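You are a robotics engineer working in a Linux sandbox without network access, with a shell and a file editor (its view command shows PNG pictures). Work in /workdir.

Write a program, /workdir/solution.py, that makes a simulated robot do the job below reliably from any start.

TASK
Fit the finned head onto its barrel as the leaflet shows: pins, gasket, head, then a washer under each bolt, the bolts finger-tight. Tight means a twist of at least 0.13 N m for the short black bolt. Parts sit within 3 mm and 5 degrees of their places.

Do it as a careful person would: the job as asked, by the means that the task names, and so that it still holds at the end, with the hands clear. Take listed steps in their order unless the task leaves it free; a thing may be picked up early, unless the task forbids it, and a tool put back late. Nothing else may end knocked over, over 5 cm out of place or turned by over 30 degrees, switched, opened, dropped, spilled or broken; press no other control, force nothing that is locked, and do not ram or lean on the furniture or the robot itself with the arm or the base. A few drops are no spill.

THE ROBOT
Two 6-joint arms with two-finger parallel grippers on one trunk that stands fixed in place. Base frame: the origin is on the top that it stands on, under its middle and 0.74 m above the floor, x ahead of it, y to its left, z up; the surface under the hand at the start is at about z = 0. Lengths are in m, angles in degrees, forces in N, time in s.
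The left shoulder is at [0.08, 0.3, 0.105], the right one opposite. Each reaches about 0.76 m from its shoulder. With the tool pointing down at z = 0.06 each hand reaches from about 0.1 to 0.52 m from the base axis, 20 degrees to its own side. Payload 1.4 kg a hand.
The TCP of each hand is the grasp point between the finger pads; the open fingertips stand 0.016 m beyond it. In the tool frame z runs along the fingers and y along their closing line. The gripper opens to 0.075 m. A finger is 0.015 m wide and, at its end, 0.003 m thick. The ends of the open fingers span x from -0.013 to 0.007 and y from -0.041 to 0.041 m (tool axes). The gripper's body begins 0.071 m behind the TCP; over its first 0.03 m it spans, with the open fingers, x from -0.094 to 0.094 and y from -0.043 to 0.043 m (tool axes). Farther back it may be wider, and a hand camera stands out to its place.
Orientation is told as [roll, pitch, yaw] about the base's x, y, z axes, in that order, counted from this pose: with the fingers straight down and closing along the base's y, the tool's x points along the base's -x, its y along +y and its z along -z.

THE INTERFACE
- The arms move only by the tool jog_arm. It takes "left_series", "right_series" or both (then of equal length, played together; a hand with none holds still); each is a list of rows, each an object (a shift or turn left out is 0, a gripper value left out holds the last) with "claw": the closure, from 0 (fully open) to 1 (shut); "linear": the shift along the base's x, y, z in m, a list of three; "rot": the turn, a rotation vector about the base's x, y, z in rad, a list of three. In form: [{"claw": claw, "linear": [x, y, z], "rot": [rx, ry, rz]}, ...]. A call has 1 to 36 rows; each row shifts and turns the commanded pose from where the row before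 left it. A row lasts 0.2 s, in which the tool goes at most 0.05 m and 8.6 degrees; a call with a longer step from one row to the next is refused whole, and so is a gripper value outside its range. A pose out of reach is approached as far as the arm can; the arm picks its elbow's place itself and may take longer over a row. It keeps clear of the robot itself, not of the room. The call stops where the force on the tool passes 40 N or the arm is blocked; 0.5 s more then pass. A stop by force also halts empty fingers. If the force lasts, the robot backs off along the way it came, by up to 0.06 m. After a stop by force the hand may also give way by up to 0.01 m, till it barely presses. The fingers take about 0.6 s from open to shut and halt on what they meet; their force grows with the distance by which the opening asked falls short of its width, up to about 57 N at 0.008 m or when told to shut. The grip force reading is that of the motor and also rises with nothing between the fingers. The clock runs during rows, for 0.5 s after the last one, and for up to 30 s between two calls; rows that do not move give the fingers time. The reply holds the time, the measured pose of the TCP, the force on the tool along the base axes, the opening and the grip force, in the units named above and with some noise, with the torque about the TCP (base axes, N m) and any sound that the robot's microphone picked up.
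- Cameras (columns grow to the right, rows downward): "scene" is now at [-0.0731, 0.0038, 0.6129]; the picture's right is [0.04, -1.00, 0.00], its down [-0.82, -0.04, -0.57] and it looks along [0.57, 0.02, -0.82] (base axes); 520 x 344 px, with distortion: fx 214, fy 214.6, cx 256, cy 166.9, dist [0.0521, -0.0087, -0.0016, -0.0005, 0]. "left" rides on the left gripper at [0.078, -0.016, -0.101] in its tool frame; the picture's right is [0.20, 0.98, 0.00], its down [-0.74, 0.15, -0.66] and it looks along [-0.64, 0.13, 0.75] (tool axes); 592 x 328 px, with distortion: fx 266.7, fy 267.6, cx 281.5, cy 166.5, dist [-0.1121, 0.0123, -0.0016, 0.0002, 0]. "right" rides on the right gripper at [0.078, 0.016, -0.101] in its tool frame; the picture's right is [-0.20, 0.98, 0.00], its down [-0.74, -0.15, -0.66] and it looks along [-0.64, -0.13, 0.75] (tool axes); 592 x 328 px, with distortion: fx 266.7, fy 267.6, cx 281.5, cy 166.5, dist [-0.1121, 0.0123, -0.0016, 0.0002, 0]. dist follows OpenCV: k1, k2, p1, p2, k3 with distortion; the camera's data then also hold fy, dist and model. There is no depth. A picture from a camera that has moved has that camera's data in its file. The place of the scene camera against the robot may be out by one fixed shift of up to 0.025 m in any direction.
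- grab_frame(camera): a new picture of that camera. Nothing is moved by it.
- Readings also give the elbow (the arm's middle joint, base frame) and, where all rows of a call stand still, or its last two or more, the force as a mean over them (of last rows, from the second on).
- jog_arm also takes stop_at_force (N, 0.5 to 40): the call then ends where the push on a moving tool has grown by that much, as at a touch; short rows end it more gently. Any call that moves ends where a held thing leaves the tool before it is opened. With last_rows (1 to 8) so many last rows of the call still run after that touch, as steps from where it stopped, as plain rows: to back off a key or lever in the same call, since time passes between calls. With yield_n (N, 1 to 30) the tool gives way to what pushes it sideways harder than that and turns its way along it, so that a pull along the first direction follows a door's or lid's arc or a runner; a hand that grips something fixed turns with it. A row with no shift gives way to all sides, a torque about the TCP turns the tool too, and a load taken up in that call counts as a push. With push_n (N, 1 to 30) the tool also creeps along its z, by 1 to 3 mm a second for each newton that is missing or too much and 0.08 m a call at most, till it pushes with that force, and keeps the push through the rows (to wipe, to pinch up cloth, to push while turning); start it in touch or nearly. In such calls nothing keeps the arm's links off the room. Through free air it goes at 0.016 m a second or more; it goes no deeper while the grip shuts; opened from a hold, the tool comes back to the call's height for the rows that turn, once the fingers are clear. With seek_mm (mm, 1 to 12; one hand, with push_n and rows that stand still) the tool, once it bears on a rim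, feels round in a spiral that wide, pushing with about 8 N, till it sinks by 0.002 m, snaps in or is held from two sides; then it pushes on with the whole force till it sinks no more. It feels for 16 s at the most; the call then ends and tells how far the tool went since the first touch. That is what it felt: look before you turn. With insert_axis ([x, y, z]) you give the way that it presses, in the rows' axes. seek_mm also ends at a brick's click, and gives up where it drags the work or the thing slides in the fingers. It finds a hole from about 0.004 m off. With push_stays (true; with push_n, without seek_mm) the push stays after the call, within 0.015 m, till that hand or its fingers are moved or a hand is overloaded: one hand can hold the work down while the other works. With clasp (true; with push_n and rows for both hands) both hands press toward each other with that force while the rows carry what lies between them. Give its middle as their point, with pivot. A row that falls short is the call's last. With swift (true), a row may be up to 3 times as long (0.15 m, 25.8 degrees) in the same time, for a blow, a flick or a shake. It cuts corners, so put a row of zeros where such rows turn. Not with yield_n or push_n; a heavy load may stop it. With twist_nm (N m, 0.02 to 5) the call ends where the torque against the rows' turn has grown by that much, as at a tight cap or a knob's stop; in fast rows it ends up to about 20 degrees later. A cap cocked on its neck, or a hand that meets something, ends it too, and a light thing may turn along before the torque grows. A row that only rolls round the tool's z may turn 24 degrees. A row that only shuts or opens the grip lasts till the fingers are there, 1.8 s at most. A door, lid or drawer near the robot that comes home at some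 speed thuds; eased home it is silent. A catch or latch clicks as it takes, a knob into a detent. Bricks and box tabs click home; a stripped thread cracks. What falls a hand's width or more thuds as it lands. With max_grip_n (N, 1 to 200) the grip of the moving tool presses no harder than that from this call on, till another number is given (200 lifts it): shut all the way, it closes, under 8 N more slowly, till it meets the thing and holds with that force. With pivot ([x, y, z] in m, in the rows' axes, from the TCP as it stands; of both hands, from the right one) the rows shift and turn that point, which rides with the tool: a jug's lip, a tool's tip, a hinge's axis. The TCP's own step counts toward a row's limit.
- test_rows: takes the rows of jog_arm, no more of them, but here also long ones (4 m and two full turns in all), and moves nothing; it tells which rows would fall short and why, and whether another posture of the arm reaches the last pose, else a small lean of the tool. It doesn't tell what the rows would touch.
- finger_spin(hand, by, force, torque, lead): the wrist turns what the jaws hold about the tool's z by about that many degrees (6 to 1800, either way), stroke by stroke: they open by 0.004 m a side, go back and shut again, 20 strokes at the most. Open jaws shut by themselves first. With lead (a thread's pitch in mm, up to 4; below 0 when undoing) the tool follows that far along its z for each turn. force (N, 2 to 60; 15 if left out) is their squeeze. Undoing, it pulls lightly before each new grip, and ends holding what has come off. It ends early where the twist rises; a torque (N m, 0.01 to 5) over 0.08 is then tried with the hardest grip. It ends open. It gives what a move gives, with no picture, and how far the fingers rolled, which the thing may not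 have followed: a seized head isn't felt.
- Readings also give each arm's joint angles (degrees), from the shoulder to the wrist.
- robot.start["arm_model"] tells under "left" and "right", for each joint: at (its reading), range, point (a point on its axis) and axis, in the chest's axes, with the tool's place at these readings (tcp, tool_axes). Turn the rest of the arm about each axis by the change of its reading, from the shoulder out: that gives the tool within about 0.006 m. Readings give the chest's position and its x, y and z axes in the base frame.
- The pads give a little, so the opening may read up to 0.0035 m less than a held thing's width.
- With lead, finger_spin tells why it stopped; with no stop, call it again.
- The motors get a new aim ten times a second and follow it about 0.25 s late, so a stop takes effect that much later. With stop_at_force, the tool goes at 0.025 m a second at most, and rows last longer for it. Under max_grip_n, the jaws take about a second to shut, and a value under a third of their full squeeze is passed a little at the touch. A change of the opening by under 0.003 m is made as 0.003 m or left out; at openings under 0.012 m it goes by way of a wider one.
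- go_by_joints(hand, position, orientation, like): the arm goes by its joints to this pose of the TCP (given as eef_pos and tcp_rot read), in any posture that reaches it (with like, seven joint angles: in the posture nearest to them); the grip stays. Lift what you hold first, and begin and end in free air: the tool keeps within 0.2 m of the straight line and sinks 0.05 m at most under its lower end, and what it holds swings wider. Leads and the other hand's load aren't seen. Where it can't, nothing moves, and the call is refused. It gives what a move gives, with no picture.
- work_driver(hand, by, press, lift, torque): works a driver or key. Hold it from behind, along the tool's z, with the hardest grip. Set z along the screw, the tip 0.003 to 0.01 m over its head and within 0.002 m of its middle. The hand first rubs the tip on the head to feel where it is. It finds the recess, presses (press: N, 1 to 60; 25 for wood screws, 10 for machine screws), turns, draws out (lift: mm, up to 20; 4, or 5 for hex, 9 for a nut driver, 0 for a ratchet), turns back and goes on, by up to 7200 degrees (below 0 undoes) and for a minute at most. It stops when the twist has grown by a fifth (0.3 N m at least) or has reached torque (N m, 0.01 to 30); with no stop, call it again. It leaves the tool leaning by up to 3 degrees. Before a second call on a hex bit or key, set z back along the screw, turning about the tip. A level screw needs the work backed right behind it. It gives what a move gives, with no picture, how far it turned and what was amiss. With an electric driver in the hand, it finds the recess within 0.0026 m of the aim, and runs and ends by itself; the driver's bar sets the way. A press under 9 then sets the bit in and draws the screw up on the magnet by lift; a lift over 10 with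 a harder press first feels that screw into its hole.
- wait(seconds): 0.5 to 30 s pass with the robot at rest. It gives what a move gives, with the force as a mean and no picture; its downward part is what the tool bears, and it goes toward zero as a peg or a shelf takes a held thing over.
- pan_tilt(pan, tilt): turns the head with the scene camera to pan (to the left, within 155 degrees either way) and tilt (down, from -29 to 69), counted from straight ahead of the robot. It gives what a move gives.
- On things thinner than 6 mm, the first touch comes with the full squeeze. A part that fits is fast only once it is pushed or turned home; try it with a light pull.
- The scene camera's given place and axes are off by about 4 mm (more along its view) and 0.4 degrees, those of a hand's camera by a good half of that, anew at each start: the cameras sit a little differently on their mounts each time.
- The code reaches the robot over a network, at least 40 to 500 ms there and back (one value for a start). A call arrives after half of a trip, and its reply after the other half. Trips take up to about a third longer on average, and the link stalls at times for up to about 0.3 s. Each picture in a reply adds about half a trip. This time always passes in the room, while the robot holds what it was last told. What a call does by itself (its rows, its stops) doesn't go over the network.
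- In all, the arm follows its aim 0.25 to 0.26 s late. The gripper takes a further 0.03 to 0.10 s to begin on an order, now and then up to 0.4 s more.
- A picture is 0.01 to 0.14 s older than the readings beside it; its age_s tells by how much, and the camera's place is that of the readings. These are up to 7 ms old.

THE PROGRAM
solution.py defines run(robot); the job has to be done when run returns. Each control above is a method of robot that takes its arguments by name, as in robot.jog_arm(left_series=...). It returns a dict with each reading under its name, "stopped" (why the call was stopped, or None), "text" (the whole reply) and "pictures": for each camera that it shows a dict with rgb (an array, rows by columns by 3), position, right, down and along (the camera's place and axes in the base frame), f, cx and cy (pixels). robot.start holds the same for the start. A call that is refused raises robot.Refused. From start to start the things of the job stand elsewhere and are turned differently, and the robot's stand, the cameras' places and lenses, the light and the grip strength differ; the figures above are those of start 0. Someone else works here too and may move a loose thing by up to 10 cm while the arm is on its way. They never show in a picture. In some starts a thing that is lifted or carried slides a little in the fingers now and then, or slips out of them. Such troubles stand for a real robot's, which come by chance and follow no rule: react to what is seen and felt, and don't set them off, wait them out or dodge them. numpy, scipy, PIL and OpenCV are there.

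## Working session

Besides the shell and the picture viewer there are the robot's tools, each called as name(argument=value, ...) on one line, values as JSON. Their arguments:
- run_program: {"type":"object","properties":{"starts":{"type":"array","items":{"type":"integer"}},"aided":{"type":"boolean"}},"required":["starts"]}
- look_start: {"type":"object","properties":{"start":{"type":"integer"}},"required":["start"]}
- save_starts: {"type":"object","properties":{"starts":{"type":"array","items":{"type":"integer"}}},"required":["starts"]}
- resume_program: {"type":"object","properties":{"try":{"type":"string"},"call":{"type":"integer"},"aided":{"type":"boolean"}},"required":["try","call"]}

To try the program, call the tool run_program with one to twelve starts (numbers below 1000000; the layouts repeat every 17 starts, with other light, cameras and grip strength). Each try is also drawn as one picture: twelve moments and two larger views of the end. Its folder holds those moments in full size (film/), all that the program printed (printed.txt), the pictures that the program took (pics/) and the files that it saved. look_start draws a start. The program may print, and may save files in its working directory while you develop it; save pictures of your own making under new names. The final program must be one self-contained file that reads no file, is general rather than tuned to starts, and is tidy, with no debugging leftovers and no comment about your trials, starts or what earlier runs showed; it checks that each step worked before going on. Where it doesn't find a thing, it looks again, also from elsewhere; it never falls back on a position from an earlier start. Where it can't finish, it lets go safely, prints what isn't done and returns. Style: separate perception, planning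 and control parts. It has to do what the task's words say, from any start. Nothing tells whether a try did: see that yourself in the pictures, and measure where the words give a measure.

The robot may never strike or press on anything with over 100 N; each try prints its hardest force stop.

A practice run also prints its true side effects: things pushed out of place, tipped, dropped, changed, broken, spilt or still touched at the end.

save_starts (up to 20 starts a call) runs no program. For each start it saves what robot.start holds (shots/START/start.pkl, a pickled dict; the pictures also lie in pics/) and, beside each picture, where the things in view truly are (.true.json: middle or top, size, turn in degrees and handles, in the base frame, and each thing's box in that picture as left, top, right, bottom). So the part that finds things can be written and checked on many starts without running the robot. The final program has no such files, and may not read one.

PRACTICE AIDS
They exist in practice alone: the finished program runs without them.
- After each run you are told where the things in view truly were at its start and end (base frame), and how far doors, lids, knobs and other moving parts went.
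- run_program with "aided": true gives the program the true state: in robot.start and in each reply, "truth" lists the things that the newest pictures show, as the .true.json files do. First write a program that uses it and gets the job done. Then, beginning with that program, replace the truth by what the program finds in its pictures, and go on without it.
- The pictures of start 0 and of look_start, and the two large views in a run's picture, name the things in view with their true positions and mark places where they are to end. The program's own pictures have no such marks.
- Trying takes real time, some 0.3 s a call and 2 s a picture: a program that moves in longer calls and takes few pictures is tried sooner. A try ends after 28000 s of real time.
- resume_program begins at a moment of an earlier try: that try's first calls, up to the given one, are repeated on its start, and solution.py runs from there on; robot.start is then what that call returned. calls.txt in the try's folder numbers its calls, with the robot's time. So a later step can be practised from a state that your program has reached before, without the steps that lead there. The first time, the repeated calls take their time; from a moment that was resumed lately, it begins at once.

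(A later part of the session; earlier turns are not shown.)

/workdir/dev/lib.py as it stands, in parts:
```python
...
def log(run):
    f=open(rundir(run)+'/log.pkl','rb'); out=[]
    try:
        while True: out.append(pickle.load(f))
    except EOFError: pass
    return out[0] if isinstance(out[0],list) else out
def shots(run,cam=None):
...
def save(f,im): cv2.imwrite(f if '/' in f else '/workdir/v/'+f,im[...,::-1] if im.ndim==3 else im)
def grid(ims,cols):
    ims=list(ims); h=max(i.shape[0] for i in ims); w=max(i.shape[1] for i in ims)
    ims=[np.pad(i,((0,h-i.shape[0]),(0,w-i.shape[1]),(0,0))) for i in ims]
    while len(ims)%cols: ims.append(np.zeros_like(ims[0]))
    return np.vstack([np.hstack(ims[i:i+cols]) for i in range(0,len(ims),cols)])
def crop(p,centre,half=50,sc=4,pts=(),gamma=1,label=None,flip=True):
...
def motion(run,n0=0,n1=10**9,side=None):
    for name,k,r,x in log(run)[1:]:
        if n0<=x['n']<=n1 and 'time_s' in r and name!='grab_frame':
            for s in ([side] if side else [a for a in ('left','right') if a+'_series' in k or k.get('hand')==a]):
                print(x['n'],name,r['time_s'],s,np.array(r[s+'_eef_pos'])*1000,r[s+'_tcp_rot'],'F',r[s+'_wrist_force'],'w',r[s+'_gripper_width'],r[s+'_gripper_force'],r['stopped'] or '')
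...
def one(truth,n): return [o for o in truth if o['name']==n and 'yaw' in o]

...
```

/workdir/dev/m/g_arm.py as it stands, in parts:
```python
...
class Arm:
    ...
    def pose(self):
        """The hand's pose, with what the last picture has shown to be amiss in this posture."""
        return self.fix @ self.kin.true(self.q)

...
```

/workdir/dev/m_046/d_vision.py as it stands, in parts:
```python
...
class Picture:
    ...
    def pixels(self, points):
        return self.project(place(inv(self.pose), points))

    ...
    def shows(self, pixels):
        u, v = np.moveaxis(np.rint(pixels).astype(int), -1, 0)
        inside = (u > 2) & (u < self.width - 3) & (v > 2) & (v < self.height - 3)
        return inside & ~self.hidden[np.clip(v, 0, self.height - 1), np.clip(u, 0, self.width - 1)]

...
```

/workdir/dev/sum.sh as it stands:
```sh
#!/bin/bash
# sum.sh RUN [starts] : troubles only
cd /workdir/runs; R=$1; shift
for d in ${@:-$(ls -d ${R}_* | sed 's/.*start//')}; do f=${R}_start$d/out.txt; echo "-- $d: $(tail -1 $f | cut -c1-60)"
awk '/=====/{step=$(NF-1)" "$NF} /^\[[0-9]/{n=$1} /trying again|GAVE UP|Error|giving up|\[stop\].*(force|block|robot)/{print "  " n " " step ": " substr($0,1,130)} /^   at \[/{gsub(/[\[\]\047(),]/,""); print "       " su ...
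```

run_program(starts=[88,89,91,90,95,96,85,86,87,92,94,99], aided=true)

```text
start 88: the program ran to its end; ended at 2212 s after 877 calls; force stops 0; side effects: none; picture: runs/047_start88/film.png
truly, at the start (base frame, m): finned cylinder barrel middle [0.218, 0.115, 0.045], turned 164.0 degrees; locating pin middle [0.334, 0.435, 0.02], turned -13.0 degrees; locating pin middle [0.349, 0.483, 0.012], turned 41.0 degrees; copper head gasket middle [0.255, 0.375, 0.023], turned -83.0 degrees; finned cylinder head middle [0.216, -0.082, 0.036], turned -2.0 degrees; thick washer middle [0.213, -0.197, 0.018], turned -90.0 degrees; thick washer middle [0.213, -0.247, 0.018], turned -90.0 degrees; thick washer middle [0.273, -0.197, 0.018], turned -90.0 degrees; thick washer middle [0.273, -0.247, 0.018], turned -90.0 degrees; short black bolt middle [0.363, -0.039, 0.016], turned 115.0 degrees; short black bolt middle [0.306, -0.189, 0.02], turned 65.0 degrees; short black bolt middle [0.303, -0.096, 0.016], turned 50.0 degrees; short black bolt middle [0.343, -0.261, 0.016], turned 153.0 degrees; gasket board middle [0.258, 0.34, 0.011], turned -83.0 degrees; bolt board middle [0.268, -0.141, 0.019], turned -90.0 degrees; leaflet middle [0.511, 0.01, 0.133], turned -88.0 degrees
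truly, at the end (base frame, m): finned cylinder barrel middle [0.218, 0.115, 0.045], turned 164.0 degrees; copper head gasket middle [0.221, 0.126, 0.091], turned 164.0 degrees; finned cylinder head middle [0.218, 0.115, 0.12], turned 165.0 degrees; thick washer middle [0.171, 0.092, 0.126], turned -103.0 degrees; thick washer middle [0.19, 0.158, 0.126], turned 30.0 degrees; thick washer middle [0.263, 0.138, 0.126], turned 24.0 degrees; thick washer middle [0.245, 0.072, 0.126], turned -40.0 degrees; short black bolt middle [0.19, 0.158, 0.111], turned 24.0 degrees; short black bolt middle [0.245, 0.072, 0.111], turned -12.0 degrees; short black bolt middle [0.264, 0.137, 0.111], turned 19.0 degrees; short black bolt middle [0.172, 0.092, 0.111], turned 53.0 degrees; gasket board middle [0.258, 0.34, 0.011], turned -83.0 degrees; white wiping cloth middle [0.204, -0.573, 0.018], its own corners [[0.245, -0.657, 0.001], [0.168, -0.62, 0.001], [0.157, -0.573, 0.001], [0.24, -0.443, 0.001]], 30% lying open; bolt board middle [0.268, -0.141, 0.019], turned -90.0 degrees

start 89: the program ran to its end; ended at 1716 s after 802 calls; force stops 0; side effects: none; picture: runs/047_start89/film.png
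truly, at the start (base frame, m): finned cylinder barrel middle [0.34, 0.033, 0.045], turned -178.0 degrees; locating pin middle [0.385, 0.194, 0.013], turned -76.0 degrees; locating pin middle [0.391, 0.311, 0.02], turned -80.0 degrees; copper head gasket middle [0.296, 0.286, 0.023], turned -76.0 degrees; finned cylinder head middle [0.264, -0.157, 0.036], turned 32.0 degrees; thick washer middle [0.26, -0.277, 0.018], turned -91.0 degrees; thick washer middle [0.259, -0.327, 0.018], turned -91.0 degrees; thick washer middle [0.32, -0.278, 0.018], turned -91.0 degrees; thick washer middle [0.319, -0.328, 0.018], turned -91.0 degrees; short black bolt middle [0.392, -0.148, 0.037], turned -91.0 degrees; short black bolt middle [0.365, -0.323, 0.016], turned 105.0 degrees; short black bolt middle [0.286, -0.388, 0.008], turned -32.0 degrees; short black bolt middle [0.363, -0.241, 0.016], turned 80.0 degrees; bolt board middle [0.316, -0.222, 0.019], turned -91.0 degrees; gasket board middle [0.304, 0.252, 0.011], turned -76.0 degrees; leaflet middle [0.569, -0.024, 0.133], turned -94.0 degrees
truly, at the end (base frame, m): finned cylinder barrel middle [0.34, 0.033, 0.045], turned -178.0 degrees; copper head gasket middle [0.339, 0.044, 0.091], turned -178.0 degrees; finned cylinder head middle [0.34, 0.032, 0.12], turned -178.0 degrees; thick washer middle [0.379, 0.0, 0.126], turned -92.0 degrees; thick washer middle [0.303, -0.003, 0.126], turned -61.0 degrees; thick washer middle [0.377, 0.067, 0.126], turned -50.0 degrees; thick washer middle [0.301, 0.065, 0.126], turned -29.0 degrees; short black bolt middle [0.303, -0.003, 0.111], turned 85.0 degrees; short black bolt middle [0.377, 0.068, 0.111], turned 16.0 degrees; short black bolt middle [0.379, 0.0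, 0.111], turned 3.0 degrees; short black bolt middle [0.301, 0.065, 0.111], turned 20.0 degrees; gasket board middle [0.304, 0.252, 0.011], turned -76.0 degrees; bolt board middle [0.316, -0.222, 0.019], turned -91.0 degrees; white wiping cloth middle [0.254, -0.673, 0.018], its own corners [[0.295, -0.757, 0.001], [0.218, -0.72, 0.001], [0.207, -0.673, 0.001], [0.29, -0.543, 0.001]], 30% lying open

start 91: the program ran to its end; ended at 1719 s after 680 calls; force stops 0; side effects: none; picture: runs/047_start91/film.png
truly, at the start (base frame, m): finned cylinder barrel middle [0.358, 0.019, 0.045], turned -90.0 degrees; locating pin middle [0.31, 0.172, 0.02], turned 119.0 degrees; locating pin middle [0.378, 0.196, 0.02], turned 69.0 degrees; copper head gasket middle [0.367, 0.279, 0.023], turned -81.0 degrees; finned cylinder head middle [0.277, -0.178, 0.036], turned 123.0 degrees; thick washer middle [0.313, -0.297, 0.018], turned -90.0 degrees; thick washer middle [0.313, -0.347, 0.018], turned -90.0 degrees; thick washer middle [0.373, -0.297, 0.018], turned -90.0 degrees; thick washer middle [0.373, -0.347, 0.018], turned -90.0 degrees; short black bolt middle [0.443, -0.166, 0.037], turned -90.0 degrees; short black bolt middle [0.443, -0.216, 0.037], turned -90.0 degrees; short black bolt middle [0.431, -0.366, 0.016], turned -52.0 degrees; short black bolt middle [0.419, -0.3, 0.016], turned 3.0 degrees; gasket board middle [0.371, 0.244, 0.011], turned -81.0 degrees; bolt board middle [0.368, -0.241, 0.019], turned -90.0 degrees; leaflet middle [0.625, -0.025, 0.133], turned -91.0 degrees
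truly, at the end (base frame, m): finned cylinder barrel middle [0.358, 0.019, 0.045], turned -90.0 degrees; copper head gasket middle [0.347, 0.019, 0.091], turned -90.0 degrees; finned cylinder head middle [0.358, 0.019, 0.12], turned -90.0 degrees; thick washer middle [0.324, 0.057, 0.126], turned -30.0 degrees; thick washer middle [0.392, -0.02, 0.126], turned -51.0 degrees; thick washer middle [0.392, 0.057, 0.126], turned -29.0 degrees; short black bolt middle [0.392, -0.019, 0.111], turned 85.0 degrees; short black bolt middle [0.392, 0.057, 0.111], turned 112.0 degrees; short black bolt middle [0.324, 0.057, 0.111], turned 15.0 degrees; short black bolt middle [0.324, -0.019, 0.111], turned -42.0 degrees; bolt board middle [0.368, -0.241, 0.019], turned -90.0 degrees; gasket board middle [0.371, 0.244, 0.011], turned -81.0 degrees; white wiping cloth middle [0.304, -0.673, 0.018], its own corners [[0.345, -0.757, 0.001], [0.268, -0.72, 0.001], [0.257, -0.673, 0.001], [0.34, -0.543, 0.001]], 30% lying open; orange wiping cloth middle [0.065, -0.646, 0.015], its own corners [[0.021, -0.767, 0.01], [0.059, -0.689, 0.001], [0.13, -0.543, 0.001], [0.16, -0.665, 0.001]], 32% lying open

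start 90: the program ran to its end; ended at 1967 s after 859 calls; force stops 0; side effects: none; picture: runs/047_start90/film.png
truly, at the start (base frame, m): finned cylinder barrel middle [0.316, 0.07, 0.045], turned -106.0 degrees; locating pin middle [0.292, 0.267, 0.02], turned -162.0 degrees; locating pin middle [0.434, 0.343, 0.02], turned 176.0 degrees; copper head gasket middle [0.331, 0.375, 0.023], turned -82.0 degrees; finned cylinder head middle [0.313, -0.145, 0.036], turned -94.0 degrees; thick washer middle [0.313, -0.247, 0.018], turned -90.0 degrees; thick washer middle [0.313, -0.297, 0.018], turned -90.0 degrees; thick washer middle [0.373, -0.247, 0.018], turned -90.0 degrees; thick washer middle [0.373, -0.297, 0.018], turned -90.0 degrees; short black bolt middle [0.413, -0.096, 0.016], turned 60.0 degrees; short black bolt middle [0.443, -0.166, 0.037], turned -90.0 degrees; short black bolt middle [0.443, -0.216, 0.037], turned -90.0 degrees; short black bolt middle [0.428, -0.326, 0.013], turned -49.0 degrees; gasket board middle [0.335, 0.34, 0.011], turned -82.0 degrees; bolt board middle [0.368, -0.191, 0.019], turned -90.0 degrees; leaflet middle [0.629, 0.031, 0.133], turned -90.0 degrees
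truly, at the end (base frame, m): finned cylinder barrel middle [0.316, 0.07, 0.045], turned -106.0 degrees; copper head gasket middle [0.306, 0.073, 0.091], turned -106.0 degrees; finned cylinder head middle [0.316, 0.07, 0.12], turned -106.0 degrees; thick washer middle [0.359, 0.097, 0.126], turned -61.0 degrees; thick washer middle [0.293, 0.115, 0.126], turned -33.0 degrees; thick washer middle [0.273, 0.043, 0.126], turned -46.0 degrees; thick washer middle [0.339, 0.023, 0.126], turned -29.0 degrees; short black bolt middle [0.273, 0.042, 0.111], turned 15.0 degrees; short black bolt middle [0.339, 0.024, 0.111], turned 97.0 degrees; short black bolt middle [0.359, 0.097, 0.111], turned -85.0 degrees; short black bolt middle [0.294, 0.115, 0.111], turned -52.0 degrees; gasket board middle [0.335, 0.341, 0.011], turned -82.0 degrees; white wiping cloth middle [0.304, -0.623, 0.018], its own corners [[0.345, -0.707, 0.001], [0.268, -0.67, 0.001], [0.257, -0.623, 0.001], [0.34, -0.493, 0.001]], 30% lying open; bolt board middle [0.368, -0.191, 0.019], turned -90.0 degrees; orange wiping cloth middle [0.065, -0.596, 0.015], its own corners [[0.021, -0.717, 0.01], [0.059, -0.639, 0.001], [0.13, -0.493, 0.001], [0.16, -0.615, 0.001]], 32% lying open

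start 95: the program ran to its end; ended at 1756 s after 782 calls; force stops 0; side effects: none; picture: runs/047_start95/film.png
truly, at the start (base frame, m): finned cylinder barrel middle [0.308, 0.069, 0.045], turned -90.0 degrees; locating pin middle [0.253, 0.279, 0.02], turned -128.0 degrees; copper head gasket middle [0.317, 0.382, 0.023], turned -80.0 degrees; finned cylinder head middle [0.231, -0.118, 0.036], turned -66.0 degrees; thick washer middle [0.263, -0.244, 0.018], turned -88.0 degrees; thick washer middle [0.264, -0.294, 0.018], turned -88.0 degrees; thick washer middle [0.322, -0.242, 0.018], turned -88.0 degrees; thick washer middle [0.324, -0.292, 0.018], turned -88.0 degrees; short black bolt middle [0.387, -0.32, 0.013], turned -144.0 degrees; short black bolt middle [0.39, -0.159, 0.037], turned -88.0 degrees; short black bolt middle [0.33, -0.141, 0.016], turned 160.0 degrees; short black bolt middle [0.28, -0.347, 0.008], turned -68.0 degrees; gasket board middle [0.322, 0.348, 0.011], turned -80.0 degrees; bolt board middle [0.316, -0.187, 0.019], turned -88.0 degrees; leaflet middle [0.542, -0.002, 0.133], turned -89.0 degrees; white wiping cloth middle [0.254, -0.623, 0.018], its own corners [[0.295, -0.707, 0.001], [0.218, -0.67, 0.001], [0.207, -0.623, 0.001], [0.29, -0.493, 0.001]], 30% lying open
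truly, at the end (base frame, m): finned cylinder barrel middle [0.308, 0.069, 0.045], turned -90.0 degrees; copper head gasket middle [0.297, 0.069, 0.091], turned -90.0 degrees; finned cylinder head middle [0.309, 0.069, 0.12], turned -90.0 degrees; thick washer middle [0.274, 0.107, 0.126], turned 13.0 degrees; thick washer middle [0.342, 0.031, 0.126], turned -19.0 degrees; thick washer middle [0.343, 0.107, 0.126], turned 0.0 degrees; thick washer middle [0.275, 0.031, 0.126], turned -31.0 degrees; short black bolt middle [0.274, 0.107, 0.111], turned -168.0 degrees; short black bolt middle [0.342, 0.031, 0.111], turned 111.0 degrees; short black bolt middle [0.274, 0.031, 0.111], turned 1.0 degrees; short black bolt middle [0.342, 0.107, 0.111], turned -114.0 degrees; gasket board middle [0.322, 0.348, 0.011], turned -80.0 degrees; white wiping cloth middle [0.253, -0.621, 0.017], its own corners [[0.295, -0.707, 0.001], [0.218, -0.67, 0.001], [0.208, -0.624, 0.001], [0.303, -0.487, 0.003]], 32% lying open; bolt board middle [0.316, -0.187, 0.019], turned -88.0 degrees; orange wiping cloth middle [0.015, -0.596, 0.015], its own corners [[-0.029, -0.717, 0.01], [0.009, -0.639, 0.001], [0.08, -0.493, 0.001], [0.11, -0.615, 0.001]], 32% lying open

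start 96: the program ran to its end; ended at 1777 s after 826 calls; force stops 0; side effects: none; picture: runs/047_start96/film.png
truly, at the start (base frame, m): finned cylinder barrel middle [0.293, 0.021, 0.045], turned 158.0 degrees; locating pin middle [0.274, 0.367, 0.012], turned 4.0 degrees; locating pin middle [0.381, 0.377, 0.012], turned -3.0 degrees; copper head gasket middle [0.309, 0.279, 0.023], turned -89.0 degrees; finned cylinder head middle [0.232, -0.185, 0.036], turned -114.0 degrees; thick washer middle [0.263, -0.297, 0.018], turned -90.0 degrees; thick washer middle [0.263, -0.347, 0.018], turned -90.0 degrees; thick washer middle [0.323, -0.297, 0.018], turned -90.0 degrees; thick washer middle [0.323, -0.347, 0.018], turned -90.0 degrees; short black bolt middle [0.393, -0.166, 0.037], turned -90.0 degrees; short black bolt middle [0.314, -0.401, 0.008], turned -4.0 degrees; short black bolt middle [0.337, -0.205, 0.016], turned 7.0 degrees; short black bolt middle [0.395, -0.349, 0.016], turned -169.0 degrees; bolt board middle [0.318, -0.241, 0.019], turned -90.0 degrees; gasket board middle [0.308, 0.244, 0.011], turned -89.0 degrees; leaflet middle [0.551, -0.054, 0.133], turned -93.0 degrees
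truly, at the end (base frame, m): finned cylinder barrel middle [0.293, 0.021, 0.045], turned 158.0 degrees; copper head gasket middle [0.297, 0.03, 0.091], turned 158.0 degrees; finned cylinder head middle [0.293, 0.021, 0.12], turned 159.0 degrees; thick washer middle [0.34, 0.038, 0.126], turned -19.0 degrees; thick washer middle [0.27, 0.066, 0.126], turned 9.0 degrees; thick washer middle [0.315, -0.025, 0.126], turned -41.0 degrees; thick washer middle [0.245, 0.003, 0.126], turned -22.0 degrees; short black bolt middle [0.245, 0.003, 0.111], turned 98.0 degrees; short black bolt middle [0.316, -0.025, 0.111], turned 47.0 degrees; short black bolt middle [0.341, 0.038, 0.111], turned 11.0 degrees; short black bolt middle [0.27, 0.066, 0.111], turned 10.0 degrees; bolt board middle [0.318, -0.241, 0.019], turned -90.0 degrees; gasket board middle [0.308, 0.244, 0.011], turned -90.0 degrees; white wiping cloth middle [0.254, -0.673, 0.018], its own corners [[0.295, -0.757, 0.001], [0.218, -0.72, 0.001], [0.207, -0.673, 0.001], [0.295, -0.542, 0.001]], 30% lying open

start 85: the program ran to its end; ended at 1799 s after 808 calls; force stops 0; side effects: none; picture: runs/047_start85/film.png
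truly, at the start (base frame, m): finned cylinder barrel middle [0.321, 0.064, 0.045], turned -163.0 degrees; locating pin middle [0.311, 0.442, 0.012], turned -25.0 degrees; locating pin middle [0.44, 0.215, 0.02], turned 163.0 degrees; copper head gasket middle [0.379, 0.336, 0.023], turned -89.0 degrees; finned cylinder head middle [0.279, -0.151, 0.036], turned 166.0 degrees; thick washer middle [0.313, -0.247, 0.018], turned -90.0 degrees; thick washer middle [0.313, -0.297, 0.018], turned -90.0 degrees; thick washer middle [0.373, -0.247, 0.018], turned -90.0 degrees; thick washer middle [0.373, -0.297, 0.018], turned -90.0 degrees; short black bolt middle [0.443, -0.116, 0.037], turned -90.0 degrees; short black bolt middle [0.443, -0.166, 0.037], turned -90.0 degrees; short black bolt middle [0.425, -0.31, 0.016], turned 56.0 degrees; short black bolt middle [0.54, -0.212, 0.008], turned 44.0 degrees; gasket board middle [0.378, 0.301, 0.011], turned -89.0 degrees; bolt board middle [0.368, -0.191, 0.019], turned -90.0 degrees; leaflet middle [0.609, 0.106, 0.133], turned -89.0 degrees
truly, at the end (base frame, m): finned cylinder barrel middle [0.321, 0.064, 0.045], turned -163.0 degrees; copper head gasket middle [0.318, 0.075, 0.091], turned -163.0 degrees; finned cylinder head middle [0.321, 0.064, 0.12], turned -163.0 degrees; thick washer middle [0.368, 0.043, 0.126], turned -54.0 degrees; thick washer middle [0.275, 0.085, 0.126], turned -32.0 degrees; thick washer middle [0.295, 0.021, 0.126], turned -43.0 degrees; thick washer middle [0.348, 0.108, 0.126], turned -43.0 degrees; short black bolt middle [0.367, 0.043, 0.111], turned 50.0 degrees; short black bolt middle [0.295, 0.021, 0.111], turned 101.0 degrees; short black bolt middle [0.347, 0.108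, 0.111], turned 61.0 degrees; short black bolt middle [0.275, 0.086, 0.111], turned -52.0 degrees; gasket board middle [0.378, 0.301, 0.011], turned -89.0 degrees; white wiping cloth middle [0.304, -0.623, 0.018], its own corners [[0.345, -0.707, 0.001], [0.268, -0.67, 0.001], [0.257, -0.623, 0.001], [0.34, -0.493, 0.001]], 30% lying open; bolt board middle [0.368, -0.191, 0.019], turned -90.0 degrees; orange wiping cloth middle [0.065, -0.596, 0.015], its own corners [[0.021, -0.717, 0.01], [0.059, -0.639, 0.001], [0.13, -0.493, 0.001], [0.16, -0.615, 0.001]], 32% lying open

start 86: the program ran to its end; ended at 1848 s after 802 calls; force stops 0; side effects: none; picture: runs/047_start86/film.png
truly, at the start (base frame, m): finned cylinder barrel middle [0.326, -0.023, 0.045], turned 143.0 degrees; locating pin middle [0.404, 0.158, 0.02], turned -146.0 degrees; locating pin middle [0.451, 0.25, 0.02], turned 133.0 degrees; copper head gasket middle [0.36, 0.249, 0.023], turned -92.0 degrees; finned cylinder head middle [0.354, -0.233, 0.036], turned -90.0 degrees; thick washer middle [0.318, -0.344, 0.018], turned -90.0 degrees; thick washer middle [0.318, -0.394, 0.018], turned -90.0 degrees; thick washer middle [0.378, -0.344, 0.018], turned -90.0 degrees; thick washer middle [0.378, -0.394, 0.018], turned -90.0 degrees; short black bolt middle [0.449, -0.213, 0.037], turned -90.0 degrees; short black bolt middle [0.43, -0.455, 0.008], turned 112.0 degrees; short black bolt middle [0.448, -0.313, 0.037], turned -90.0 degrees; short black bolt middle [0.448, -0.363, 0.037], turned -90.0 degrees; bolt board middle [0.373, -0.288, 0.019], turned -90.0 degrees; gasket board middle [0.358, 0.215, 0.011], turned -92.0 degrees; leaflet middle [0.607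, -0.017, 0.133], turned -92.0 degrees
truly, at the end (base frame, m): finned cylinder barrel middle [0.326, -0.023, 0.045], turned 143.0 degrees; copper head gasket middle [0.333, -0.015, 0.091], turned 143.0 degrees; finned cylinder head middle [0.326, -0.022, 0.12], turned 142.0 degrees; thick washer middle [0.335, -0.074, 0.126], turned -44.0 degrees; thick washer middle [0.274, -0.027, 0.126], turned -22.0 degrees; thick washer middle [0.377, -0.018, 0.126], turned -41.0 degrees; thick washer middle [0.317, 0.028, 0.126], turned -18.0 degrees; short black bolt middle [0.275, -0.027, 0.111], turned 67.0 degrees; short black bolt middle [0.316, 0.027, 0.111], turned 141.0 degrees; short black bolt middle [0.377, -0.019, 0.111], turned 106.0 degrees; short black bolt middle [0.335, -0.073, 0.111], turned 105.0 degrees; bolt board middle [0.373, -0.288, 0.019], turned -90.0 degrees; gasket board middle [0.358, 0.214, 0.011], turned -92.0 degrees; white wiping cloth middle [0.304, -0.723, 0.018], its own corners [[0.345, -0.807, 0.001], [0.268, -0.77, 0.001], [0.257, -0.723, 0.001], [0.34, -0.593, 0.001]], 30% lying open

start 87: the program ran to its end; ended at 2095 s after 852 calls; force stops 0; side effects: none; picture: runs/047_start87/film.png
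truly, at the start (base frame, m): finned cylinder barrel middle [0.347, 0.069, 0.045], turned -68.0 degrees; locating pin middle [0.412, 0.352, 0.02], turned -3.0 degrees; locating pin middle [0.342, 0.435, 0.012], turned -156.0 degrees; copper head gasket middle [0.319, 0.339, 0.023], turned -90.0 degrees; finned cylinder head middle [0.258, -0.133, 0.036], turned 36.0 degrees; thick washer middle [0.263, -0.247, 0.018], turned -90.0 degrees; thick washer middle [0.263, -0.297, 0.018], turned -90.0 degrees; thick washer middle [0.323, -0.247, 0.018], turned -90.0 degrees; thick washer middle [0.323, -0.297, 0.018], turned -90.0 degrees; short black bolt middle [0.363, -0.205, 0.016], turned 120.0 degrees; short black bolt middle [0.355, -0.115, 0.016], turned -179.0 degrees; short black bolt middle [0.392, -0.354, 0.008], turned -113.0 degrees; short black bolt middle [0.37, -0.269, 0.016], turned 36.0 degrees; gasket board middle [0.318, 0.304, 0.011], turned -90.0 degrees; bolt board middle [0.318, -0.191, 0.019], turned -90.0 degrees; leaflet middle [0.58, -0.022, 0.133], turned -90.0 degrees
truly, at the end (base frame, m): finned cylinder barrel middle [0.347, 0.069, 0.045], turned -68.0 degrees; copper head gasket middle [0.337, 0.065, 0.091], turned -68.0 degrees; finned cylinder head middle [0.348, 0.069, 0.12], turned -68.0 degrees; thick washer middle [0.365, 0.117, 0.126], turned 3.0 degrees; thick washer middle [0.33, 0.021, 0.126], turned -29.0 degrees; thick washer middle [0.393, 0.047, 0.126], turned -57.0 degrees; thick washer middle [0.301, 0.092, 0.126], turned -29.0 degrees; short black bolt middle [0.301, 0.092, 0.111], turned 36.0 degrees; short black bolt middle [0.365, 0.117, 0.111], turned -3.0 degrees; short black bolt middle [0.393, 0.046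, 0.111], turned -76.0 degrees; short black bolt middle [0.329, 0.021, 0.111], turned 31.0 degrees; gasket board middle [0.318, 0.304, 0.011], turned -90.0 degrees; white wiping cloth middle [0.254, -0.623, 0.018], its own corners [[0.295, -0.707, 0.001], [0.218, -0.67, 0.001], [0.207, -0.623, 0.001], [0.29, -0.493, 0.001]], 30% lying open; bolt board middle [0.318, -0.191, 0.019], turned -90.0 degrees; orange wiping cloth middle [0.015, -0.596, 0.015], its own corners [[-0.029, -0.717, 0.01], [0.009, -0.639, 0.001], [0.08, -0.493, 0.001], [0.11, -0.615, 0.001]], 32% lying open

start 92: the program ran to its end; ended at 1568 s after 735 calls; force stops 0; side effects: none; picture: runs/047_start92/film.png
truly, at the start (base frame, m): finned cylinder barrel middle [0.277, 0.073, 0.045], turned 18.0 degrees; locating pin middle [0.185, 0.234, 0.02], turned 34.0 degrees; locating pin middle [0.328, 0.415, 0.012], turned -12.0 degrees; copper head gasket middle [0.269, 0.339, 0.023], turned -90.0 degrees; finned cylinder head middle [0.187, -0.126, 0.036], turned 117.0 degrees; thick washer middle [0.213, -0.247, 0.018], turned -90.0 degrees; thick washer middle [0.213, -0.297, 0.018], turned -90.0 degrees; thick washer middle [0.273, -0.247, 0.018], turned -90.0 degrees; thick washer middle [0.273, -0.297, 0.018], turned -90.0 degrees; short black bolt middle [0.308, -0.094, 0.016], turned 76.0 degrees; short black bolt middle [0.404, -0.102, 0.008], turned 161.0 degrees; short black bolt middle [0.343, -0.216, 0.037], turned -90.0 degrees; short black bolt middle [0.264, -0.346, 0.008], turned -44.0 degrees; gasket board middle [0.268, 0.304, 0.011], turned -90.0 degrees; bolt board middle [0.268, -0.191, 0.019], turned -90.0 degrees; leaflet middle [0.521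, 0.027, 0.133], turned -87.0 degrees
truly, at the end (base frame, m): finned cylinder barrel middle [0.277, 0.073, 0.045], turned 18.0 degrees; copper head gasket middle [0.28, 0.063, 0.091], turned 18.0 degrees; finned cylinder head middle [0.277, 0.074, 0.12], turned 18.0 degrees; thick washer middle [0.251, 0.031, 0.126], turned -14.0 degrees; thick washer middle [0.324, 0.054, 0.126], turned 8.0 degrees; thick washer middle [0.23, 0.093, 0.126], turned -22.0 degrees; thick washer middle [0.302, 0.116, 0.126], turned -78.0 degrees; short black bolt middle [0.641, 0.343, 0.008], turned 46.0 degrees; short black bolt middle [0.404, -0.102, 0.008], turned 161.0 degrees; short black bolt middle [0.23, 0.094, 0.118], turned 49.0 degrees; short black bolt middle [0.302, 0.117, 0.118], turned -140.0 degrees; gasket board middle [0.268, 0.304, 0.011], turned -90.0 degrees; bolt board middle [0.268, -0.191, 0.019], turned -90.0 degrees; white wiping cloth middle [0.204, -0.623, 0.018], its own corners [[0.245, -0.707, 0.001], [0.168, -0.67, 0.001], [0.157, -0.623, 0.001], [0.24, -0.493, 0.001]], 30% lying open

start 94: the program ran to its end; ended at 1597 s after 732 calls; force stops 0; side effects: none; picture: runs/047_start94/film.png
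truly, at the start (base frame, m): finned cylinder barrel middle [0.289, 0.075, 0.045], turned 112.0 degrees; locating pin middle [0.347, 0.345, 0.02], turned 155.0 degrees; copper head gasket middle [0.26, 0.382, 0.023], turned -89.0 degrees; finned cylinder head middle [0.248, -0.136, 0.036], turned -90.0 degrees; thick washer middle [0.213, -0.247, 0.018], turned -90.0 degrees; thick washer middle [0.213, -0.297, 0.018], turned -90.0 degrees; thick washer middle [0.273, -0.247, 0.018], turned -90.0 degrees; thick washer middle [0.273, -0.297, 0.018], turned -90.0 degrees; short black bolt middle [0.343, -0.116, 0.037], turned -90.0 degrees; short black bolt middle [0.34, -0.34, 0.008], turned -117.0 degrees; short black bolt middle [0.343, -0.216, 0.037], turned -90.0 degrees; short black bolt middle [0.322, -0.297, 0.016], turned -141.0 degrees; gasket board middle [0.259, 0.347, 0.011], turned -89.0 degrees; bolt board middle [0.268, -0.191, 0.019], turned -90.0 degrees; leaflet middle [0.511, 0.012, 0.133], turned -87.0 degrees; white wiping cloth middle [0.204, -0.623, 0.018], its own corners [[0.245, -0.707, 0.001], [0.168, -0.67, 0.001], [0.157, -0.623, 0.001], [0.24, -0.493, 0.001]], 30% lying open
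truly, at the end (base frame, m): finned cylinder barrel middle [0.289, 0.075, 0.045], turned 112.0 degrees; copper head gasket middle [0.299, 0.079, 0.091], turned 112.0 degrees; finned cylinder head middle [0.289, 0.075, 0.12], turned 112.0 degrees; thick washer middle [0.335, 0.052, 0.126], turned 9.0 degrees; thick washer middle [0.306, 0.123, 0.126], turned 20.0 degrees; short black bolt middle [0.243, 0.098, 0.111], turned 105.0 degrees; short black bolt middle [0.335, 0.053, 0.111], turned 60.0 degrees; short black bolt middle [0.272, 0.027, 0.111], turned 114.0 degrees; short black bolt middle [0.306, 0.123, 0.111], turned 4.0 degrees; gasket board middle [0.259, 0.347, 0.011], turned -89.0 degrees; white wiping cloth middle [0.204, -0.623, 0.018], its own corners [[0.245, -0.707, 0.001], [0.168, -0.67, 0.001], [0.157, -0.623, 0.001], [0.24, -0.493, 0.001]], 30% lying open; bolt board middle [0.268, -0.191, 0.019], turned -90.0 degrees

start 99: the program ran to its end; ended at 1683 s after 752 calls; force stops 0; side effects: none; picture: runs/047_start99/film.png
truly, at the start (base frame, m): finned cylinder barrel middle [0.406, 0.087, 0.045], turned -91.0 degrees; locating pin middle [0.337, 0.283, 0.02], turned -155.0 degrees; locating pin middle [0.307, 0.246, 0.02], turned -25.0 degrees; copper head gasket middle [0.348, 0.37, 0.023], turned -78.0 degrees; finned cylinder head middle [0.35, -0.154, 0.036], turned 164.0 degrees; thick washer middle [0.313, -0.247, 0.018], turned -90.0 degrees; thick washer middle [0.313, -0.297, 0.018], turned -90.0 degrees; thick washer middle [0.373, -0.247, 0.018], turned -90.0 degrees; thick washer middle [0.373, -0.297, 0.018], turned -90.0 degrees; short black bolt middle [0.443, -0.116, 0.037], turned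 -90.0 degrees; short black bolt middle [0.452, -0.079, 0.016], turned 144.0 degrees; short black bolt middle [0.443, -0.216, 0.037], turned -90.0 degrees; short black bolt middle [0.457, -0.326, 0.013], turned -47.0 degrees; gasket board middle [0.354, 0.335, 0.011], turned -78.0 degrees; bolt board middle [0.368, -0.191, 0.019], turned -90.0 degrees; leaflet middle [0.624, 0.081, 0.133], turned -90.0 degrees
truly, at the end (base frame, m): finned cylinder barrel middle [0.406, 0.087, 0.045], turned -91.0 degrees; copper head gasket middle [0.395, 0.088, 0.091], turned -91.0 degrees; finned cylinder head middle [0.405, 0.087, 0.12], turned -91.0 degrees; thick washer middle [0.371, 0.05, 0.126], turned -44.0 degrees; thick washer middle [0.44, 0.125, 0.126], turned -14.0 degrees; thick washer middle [0.439, 0.049, 0.126], turned -66.0 degrees; thick washer middle [0.372, 0.125, 0.126], turned -26.0 degrees; short black bolt middle [0.44, 0.124, 0.111], turned -21.0 degrees; short black bolt middle [0.371, 0.05, 0.111], turned 12.0 degrees; short black bolt middle [0.439, 0.048, 0.111], turned 121.0 degrees; short black bolt middle [0.372, 0.126, 0.111], turned 142.0 degrees; gasket board middle [0.354, 0.335, 0.011], turned -78.0 degrees; white wiping cloth middle [0.304, -0.623, 0.018], its own corners [[0.345, -0.707, 0.001], [0.268, -0.67, 0.001], [0.257, -0.623, 0.001], [0.34, -0.493, 0.001]], 30% lying open; bolt board middle [0.368, -0.191, 0.019], turned -90.0 degrees; orange wiping cloth middle [0.065, -0.596, 0.015], its own corners [[0.021, -0.717, 0.01], [0.059, -0.639, 0.001], [0.13, -0.493, 0.001], [0.16, -0.615, 0.001]], 32% lying open
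```

```bash
cd /workdir/dev; for s in 88 89 91 90 95 96 85 86 87 92 94 99; do grep -h -E "FAULTS" ../runs/047_start$s/out.txt | cut -c10- | tr '\n' ' '; N=12 ./sum.sh 047 $s | grep -v INJECTED | cut -c1-130; done; grep -l Traceback ../runs/047*/out.txt
```

```text
 FAULTS ['washer', 'pin'] MOVED bolt 0.0 -- 88: [877 2212s c268] end; real 3485 s
  [94 pin 0:  the arm stopped in row 7 (left hand): the held thing left the tool
  [380 bolt 1:  a bolt isn't where it was
  [403 bolt 1:  the arm stopped in row 6 (right hand): the held thing left the tool
  [484 bolt 2:  the arm stopped in row 7 (right hand): the held thing left the tool
 FAULTS ['gasket', 'head'] MOVED washer 0.0 -- 89: [802 1716s c116] end; real 3242 s
  [245 washer 0:  a washer isn't where it was
  [679 spin 1:  the fingers don't hold the bolt's head
 FAULTS ['head', 'pin'] MOVED bolt 0.0 -- 91: [680 1719s c137] end; real 2865 s
  [302 bolt 0:  a bolt isn't where it was
  [427 bolt 3:  the hand doesn't get to the bolt
 FAULTS ['pin', 'washer'] MOVED head 0.0 -- 90: [859 1967s c144] end; real 3226 s
  [173 head 0:  a head isn't where it was
  [398 bolt 0:    [stop] 400 jog_arm stopped in row 10 (right hand): the arm was blocked; the commanded pose is now the measured o
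  [398 bolt 0:  the arm stopped in row 10 (right hand): the arm was blocked
  [420 bolt 0:  a bolt isn't where it was
 FAULTS ['head', 'gasket'] MOVED gasket 0.0 -- 95: [782 1756s c133] end; real 3211 s
  [108 gasket 0:  a gasket isn't where it was
 FAULTS ['head', 'pin'] MOVED washer 0.0024 -- 96: [826 1777s c129] end; real 3266 s
  [226 washer 0:  a washer isn't where it was
 FAULTS ['head', 'bolt'] MOVED pin 0.0024 -- 85: [808 1799s c131] end; real 3078 s
  [88 pin 1:  a pin isn't where it was
  [354 bolt 0:  the hand doesn't get to the bolt
  [561 bolt 3:  a washer has been pushed aside
 FAULTS ['pin', 'bolt'] MOVED bolt 0.0 -- 86: [802 1848s c134] end; real 3217 s
  [463 bolt 3:  a bolt isn't where it was
  [488 bolt 3:  the hand doesn't get to the bolt
  [522 bolt 3:  the arm stopped in row 7 (right hand): the held thing left the tool
 FAULTS ['pin', 'head'] MOVED gasket 0.0024 -- 87: [852 2095s c145] end; real 3380 s
  [131 gasket 0:  a gasket isn't where it was
  [558 bolt 3:  no grip reaches the bolt
  [574 bolt 3:  the hand doesn't get to the bolt
 FAULTS ['head', 'bolt'] MOVED gasket 0.0 -- 92: [735 1568s c197] end; real 2310 s
  [113 gasket 0:  a gasket isn't where it was
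  [456 bolt 1:  a washer has been pushed aside
  [532 bolt 2:  the arm stopped in row 9 (left hand): the held thing left the tool
  [734 bolt 2: [734 1562s c197] GAVE UP a bolt is nowhere to be found
 FAULTS ['pin', 'gasket'] MOVED bolt 0.0 -- 94: [732 1597s c132] end; real 2966 s
  [419 bolt 2:  a bolt isn't where it was
 FAULTS ['bolt', 'washer'] MOVED pin 0.0 -- 99: [752 1683s c165] end; real 3022 s
  [56 pin 0:  a pin isn't where it was
  [227 washer 1:  the arm stopped in row 7 (right hand): the held thing left the tool
  [341 bolt 0:  the arm stopped in row 12 (right hand): the held thing left the tool
  [435 bolt 2:  a bolt isn't where it was
```

```bash
cd /workdir/dev; sed -n '/===== 9 /,$p' ../runs/047_start92/out.txt | grep -v -E "register|view merit|   at \[" | cut -c1-165 | head -75; grep -n "def within_reach" -A6 m/*.py
```

```text
[412 780s c75] ===== 9 bolt 1
[412 780s c80] PLAN bolt right cost 0.1  at [ 337.58 -379.44   27.96] tilt 24 -> 25
[414 791s c80]    confirm 0.82 [-1.72 -0.24 -0.09] {vs true [-1.3 -3.4 -1.1] tilt 0}
[416 793s c80]    confirm 0.95 [ 0.98 -0.63 -0.  ] {vs true [-0.8 -3.9 -1.1] tilt 0}
[420 800s c80]    at grip [-0.34  0.5   0.09 -0.14  0.98 -0.51] F [-0.5  0.  -0.4]
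[421 802s c80]    gripped 0.0189
[429 826s c87]    slipped? support 0.41 -> 0.45 [ 5.3  -0.29  3.39  0.23 -5.26  0.01]
[429 826s c87]    measure bolt score 0.49 shown 0.69 [ 1.43  0.13  0.38  0.54 -0.32  0.  ] {vs true [ 0.4 -0.1 -2.4] tilt 0}
[442 843s c88]    slipped? support 0.49 -> 0.50 [ 0.25  0.4   1.7   0.87 -0.01  0.  ]
[442 843s c88]    measure bolt score 0.57 shown 0.74 [ 0.62  0.31  1.35  0.61 -0.57  0.  ] {vs true [ 0.6  0.7 -0.2] tilt 1}
[442 843s c88]    miss [-2.33 -2.97 -7.34  0.51  0.36  1.15] {vs true [ 0.6  0.7 -0.2] tilt 1}
[445 845s c88]    measure bolt score 0.60 shown 0.66 [ 0.46  0.38  1.28  0.66 -0.51  0.  ] {vs true [0.9 0.5 0.1] tilt 2}
[445 845s c88]    miss [-0.15  0.09 -0.63  2.26 -0.67  1.68] {vs true [0.9 0.5 0.1] tilt 2}
[447 845s c88]    measure bolt score 0.61 shown 0.67 [ 0.41  0.41  1.34  0.66 -0.5   0.  ] {vs true [0.9 0.5 0.2] tilt 2}
[447 845s c88]    miss [-0.13  0.09 -0.7   2.34 -0.68  1.72] {vs true [0.9 0.5 0.2] tilt 2}
[449 845s c89]    slipped? support 0.50 -> 0.52 [-0.    0.45  1.78  0.76 -0.42  0.  ]
[449 845s c89]    measure bolt score 0.59 shown 0.66 [ 0.36  0.41  1.31  0.7  -0.34  0.  ] {vs true [1.  0.6 0.1] tilt 2}
[449 845s c89]    miss [-0.15  0.1  -0.63  2.5  -0.73  1.74] {vs true [1.  0.6 0.1] tilt 2}
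[451 845s c90]    slipped? support 0.49 -> 0.52 [ 0.02  0.45  1.72  0.76 -0.41  0.  ]
[451 845s c90]    measure bolt score 0.59 shown 0.66 [ 0.45  0.4   1.19  0.7  -0.34  0.  ] {vs true [1.  0.7 0.2] tilt 2}
[451 845s c90]    miss [-0.17 -0.01 -0.68  2.51 -0.77  1.75] {vs true [1.  0.7 0.2] tilt 2}
[452 849s c90]    entered to 35.4 F [-1.4 -2.3 -2.3] [0.72 1.44]
[453 851s c90]    further to 33.2 F [-2.4 -3.5 -2.7] [1.07 3.44]
[456 854s c90]    inspect washer score 0.87 shown 0.70 [ 2.    4.73  0.11  0.16 -0.13  0.  ] {vs true [ 0.3 -0.7  0.1] tilt 0}
[456 854s c90]    brass [np.float64(0.98), np.float64(0.89)]
trying again, because a washer has been pushed aside
[471 892s c92]    inspect washer score 0.83 shown 1.00 [ 1.97  4.39  0.2   0.01 -0.02 -0.  ] {vs true [ 0.3 -1.   0.2] tilt 0}
[471 892s c92]    brass [np.float64(0.98), np.float64(0.98)]
[471 892s c95] PLAN washer left cost 2.7  at [225.38  96.85 126.21] tilt 16 -> 16
[473 897s c95]    confirm 0.92 [0.07 0.02 0.01] {vs true [ 0.4 -1.   0.2] tilt 0}
[475 900s c95]    confirm 1.04 [-0.07  0.11 -0.06] {vs true [ 0.3 -0.9  0.1] tilt 0}
[477 903s c95]    at grip [-0.47  0.28  0.53  0.28 -0.15 -0.17] F [ 0.3 -0.7  0.8]
[478 905s c95]    gripped 0.0219
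[481 910s c95]    measure washer score 0.83 shown 0.74 [-0.62  0.29  0.05 -0.12 -0.09 -0.02] {vs true [ 0.1 -0.8  0.1] tilt 1}
[485 915s c95]    measure washer score 0.78 shown 0.74 [-0.39  0.26 -0.05 -0.01 -0.56 -0.02] {vs true [-0.  -1.  -0.2] tilt 0}
[485 915s c95]    miss [-0.09 -0.96 -0.34  0.28  0.42  0.45] {vs true [-0.  -1.  -0.2] tilt 0}
[488 918s c95]    measure washer score 0.85 shown 0.74 [-0.52  0.26 -0.   -0.02 -0.42 -0.02] {vs true [ 0.3 -0.6 -0.3] tilt 0}
[488 918s c95]    miss [-0.44  0.58  0.77  0.42  0.23 -0.44] {vs true [ 0.3 -0.6 -0.3] tilt 0}
[492 924s c95]    inspect washer score 0.89 shown 1.00 [ 0.11 -0.62 -0.    0.01 -0.05 -0.  ] {vs true [ 0.5 -1.  -0. ] tilt 0}
[492 924s c95]    brass [np.float64(0.98)]
[492 924s c100] PLAN bolt right cost 0.7  at [ 339.98 -380.47   27.88] tilt 36 -> 35
[494 932s c100]    confirm 0.68 [-2.01 -0.1   0.06] {vs true [-0.  -4.1 -1.1] tilt 0}
[496 934s c100]    confirm 0.91 [-0.43  0.55  0.83] {vs true [-0.3 -3.7 -0.2] tilt 0}
[499 940s c100]    at grip [-0.25  0.41  0.27 -0.05  0.09 -0.18] F [ 0.6 -0.1 -1.1]
[500 941s c100]    gripped 0.0177
[505 964s c107]    measure bolt score 0.71 shown 0.86 [-1.98  0.05  0.69  0.1   2.17  0.  ] {vs true [-0.1  0.1  0.5] tilt 3}
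[509 969s c107]    measure bolt score 0.71 shown 0.86 [-1.94  0.02  0.72  0.06  2.11  0.  ] {vs true [ 0.3  0.4 -0. ] tilt 1}
[509 969s c107]    miss [-0.03  0.29  0.52  0.85  0.38  1.2 ] {vs true [ 0.3  0.4 -0. ] tilt 1}
[510 971s c107]    entered to 29.2 F [-1.  -3.9 -1.9] [-0.38 -0.21]
[511 973s c107]    further to 20.7 F [-1.3 -2.2 -1.1] [-1.12  0.13]
[512 974s c107]    lowered to 21.6 F [-0.2 -2.  -2.2] [-1.13  0.4 ] 0.0159
[517 982s c107]    inspect bolt score 0.68 shown 1.00 [ 0.18  0.07 -0.54  0.21 -0.1   0.  ] {vs true [ 0.5 -0.4 -0. ] tilt 0}
[518 984s c107] CHECKPOINT s10 call 518
[518 984s c107] ===== 10 bolt 2
[518 984s c110] PLAN bolt left cost 1.8  at [299.74 -95.93  15.9 ] tilt -22 -> 60
[522 1002s c111]    confirm 0.82 [ 0.06  0.43 -0.23] {vs true [-1.3  0.2 -0.8] tilt 83}
[524 1005s c111]    confirm 0.91 [-0.03 -0.05 -0.32] {vs true [-1.3  0.2 -1.1] tilt 83}
[526 1009s c111]    at grip [ 0.86  0.01  0.65 -0.24 -0.06  0.18] F [-0.4  0.6  0. ]
[527 1011s c111]    gripped 0.018
   [stop] 533 jog_arm stopped in row 9 (left hand): the held thing left the tool; the commanded pose is now the measured one
trying again, because the arm stopped in row 9 (left hand): the held thing left the tool
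[595 1192s c139]    candidate bolt 0.82 [ 395.31 -106.01    8.91] L {vs true [-1.6 -2.6  0.9] tilt 83}
[603 1215s c142]    candidate bolt 1.02 [ 396.36 -106.15    7.39] L {vs true [-0.6 -2.7 -0.6] tilt 83}
[612 1242s c146]    candidate bolt 0.95 [ 395.51 -104.95    9.19] L {vs true [-1.4 -1.5  1.2] tilt 83}
[620 1259s c149]    candidate bolt 0.93 [ 395.05 -106.2     9.58] L {vs true [-1.9 -2.8  1.6] tilt 83}
[693 1456s c181]    candidate bolt 1.01 [ 396.23 -105.87    8.05] L {vs true [-0.7 -2.4  0. ] tilt 83}
[701 1476s c183]    candidate bolt 0.92 [ 396.17 -106.79    8.14] L {vs true [-0.8 -3.3  0.1] tilt 83}
[710 1499s c187]    candidate bolt 0.80 [ 395.09 -105.98    9.07] L {vs true [-1.8 -2.5  1.1] tilt 83}
[718 1520s c190]    candidate bolt 1.02 [ 395.78 -105.58    8.32] L {vs true [-1.1 -2.1  0.3] tilt 83}
[734 1562s c197] GAVE UP a bolt is nowhere to be found
[735 1568s c197] end; real 2310 s
m/e_find.py:16:def within_reach(points):
m/e_find.py-17-    return (points[..., 0] > 0.1) & (points[..., 0] < 0.62) & (np.abs(points[..., 1]) < 0.62)
m/e_find.py-18-
m/e_find.py-19-
m/e_find.py-20-def patches(picture, colour, z, least):
m/e_find.py-21-    """Where patches of a colour would be if they lay at a height, the largest first."""
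m/e_find.py-22-    mask = cv2.erode((painted(picture.smooth, colour) & ~picture.hidden).astype(np.uint8), np.ones((3, 3)))
```

```bash
cd /workdir/dev; rm -f ../v/a.png; cat > t1.py <<'E'
from lib import *
run='047_start92'
motion(run,527,537)
last=None
for name,k,r,x in log(run)[1:]:
    if x['n']>527 and r.get('truth'):
        B=[o for o in one(r['truth'],'short black bolt') if o['centre'][1]>0.15]
        if B and name=='grab_frame' and B[0]['centre']!=last: print(x['n'],k,B[0]['centre'],B[0]['yaw']); last=B[0]['centre']
ims=[]
for p in shots(run):
    if p.n>535 and p.cam=='left' and p.shows(p.pixels(np.array([.641,.343,.008]))) and len(ims)<4:
        ims.append(crop(p,(.641,.343,.008),(140,90),2.5,gamma=0.8,label='%d %.2f'%(p.n,norm(p.pose[:3,3]-(.641,.343,0)))))
print(len(ims))
save('a.png',grid(ims,2))
E
python3 t1.py | cut -c1-200
```

```text
527 jog_arm 1010.9 left [ 276.4 -108.    32.8] [2.3, 21.5, -152.6] F [0.5, 1.3, -0.4] w 0.018 42.3 
528 jog_arm 1013.9 left [ 277.9 -105.6   91.4] [2.5, 21.4, -152.4] F [-0.1, -1.6, -0.3] w 0.018 41.8 
529 jog_arm 1024.3 left [320.7 421.3 278.5] [0.0, -30.3, 25.0] F [1.4, -0.2, 0.6] w 0.018 42.9 
530 jog_arm 1025.0 left [320.7 421.4 278.4] [0.1, -30.3, 24.9] F [-0.6, 0.0, -1.0] w 0.018 43.0 
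531 jog_arm 1031.0 right [140.3 -47.  302.4] [28.8, -34.0, 16.3] F [-1.0, -0.3, 0.8] w 0.0279 0.1 
533 jog_arm 1033.6 left [366.1 280.3 263.9] [-7.1, -39.5, -11.6] F [1.8, 0.2, 1.6] w 0.0 11.2 stopped in row 9 (left hand): the held thing left the tool; the commanded pose is now the measured one
534 go_by_joints 1034.4 left [366.4 280.7 264. ] [-7.1, -39.5, -11.5] F [0.3, -0.1, -0.8] w 0.0 11.3 
535 jog_arm 1035.4 left [366.6 281.2 264.2] [-7.1, -39.5, -11.5] F [-0.3, -0.7, -0.6] w 0.0 11.7 
536 jog_arm 1036.3 left [366.6 281.2 264.2] [-7.1, -39.5, -11.4] F [-1.0, -0.6, -0.8] w 0.0 11.8 
537 jog_arm 1037.9 left [366.7 281.3 264.3] [-7.1, -39.6, -11.4] F [-0.3, 0.5, -0.6] w 0.0201 0.0 
532 {'camera': 'right'} [0.309, 0.418, 0.245] -148.0
541 {'camera': 'left'} [0.641, 0.343, 0.008] 46.0
4
```

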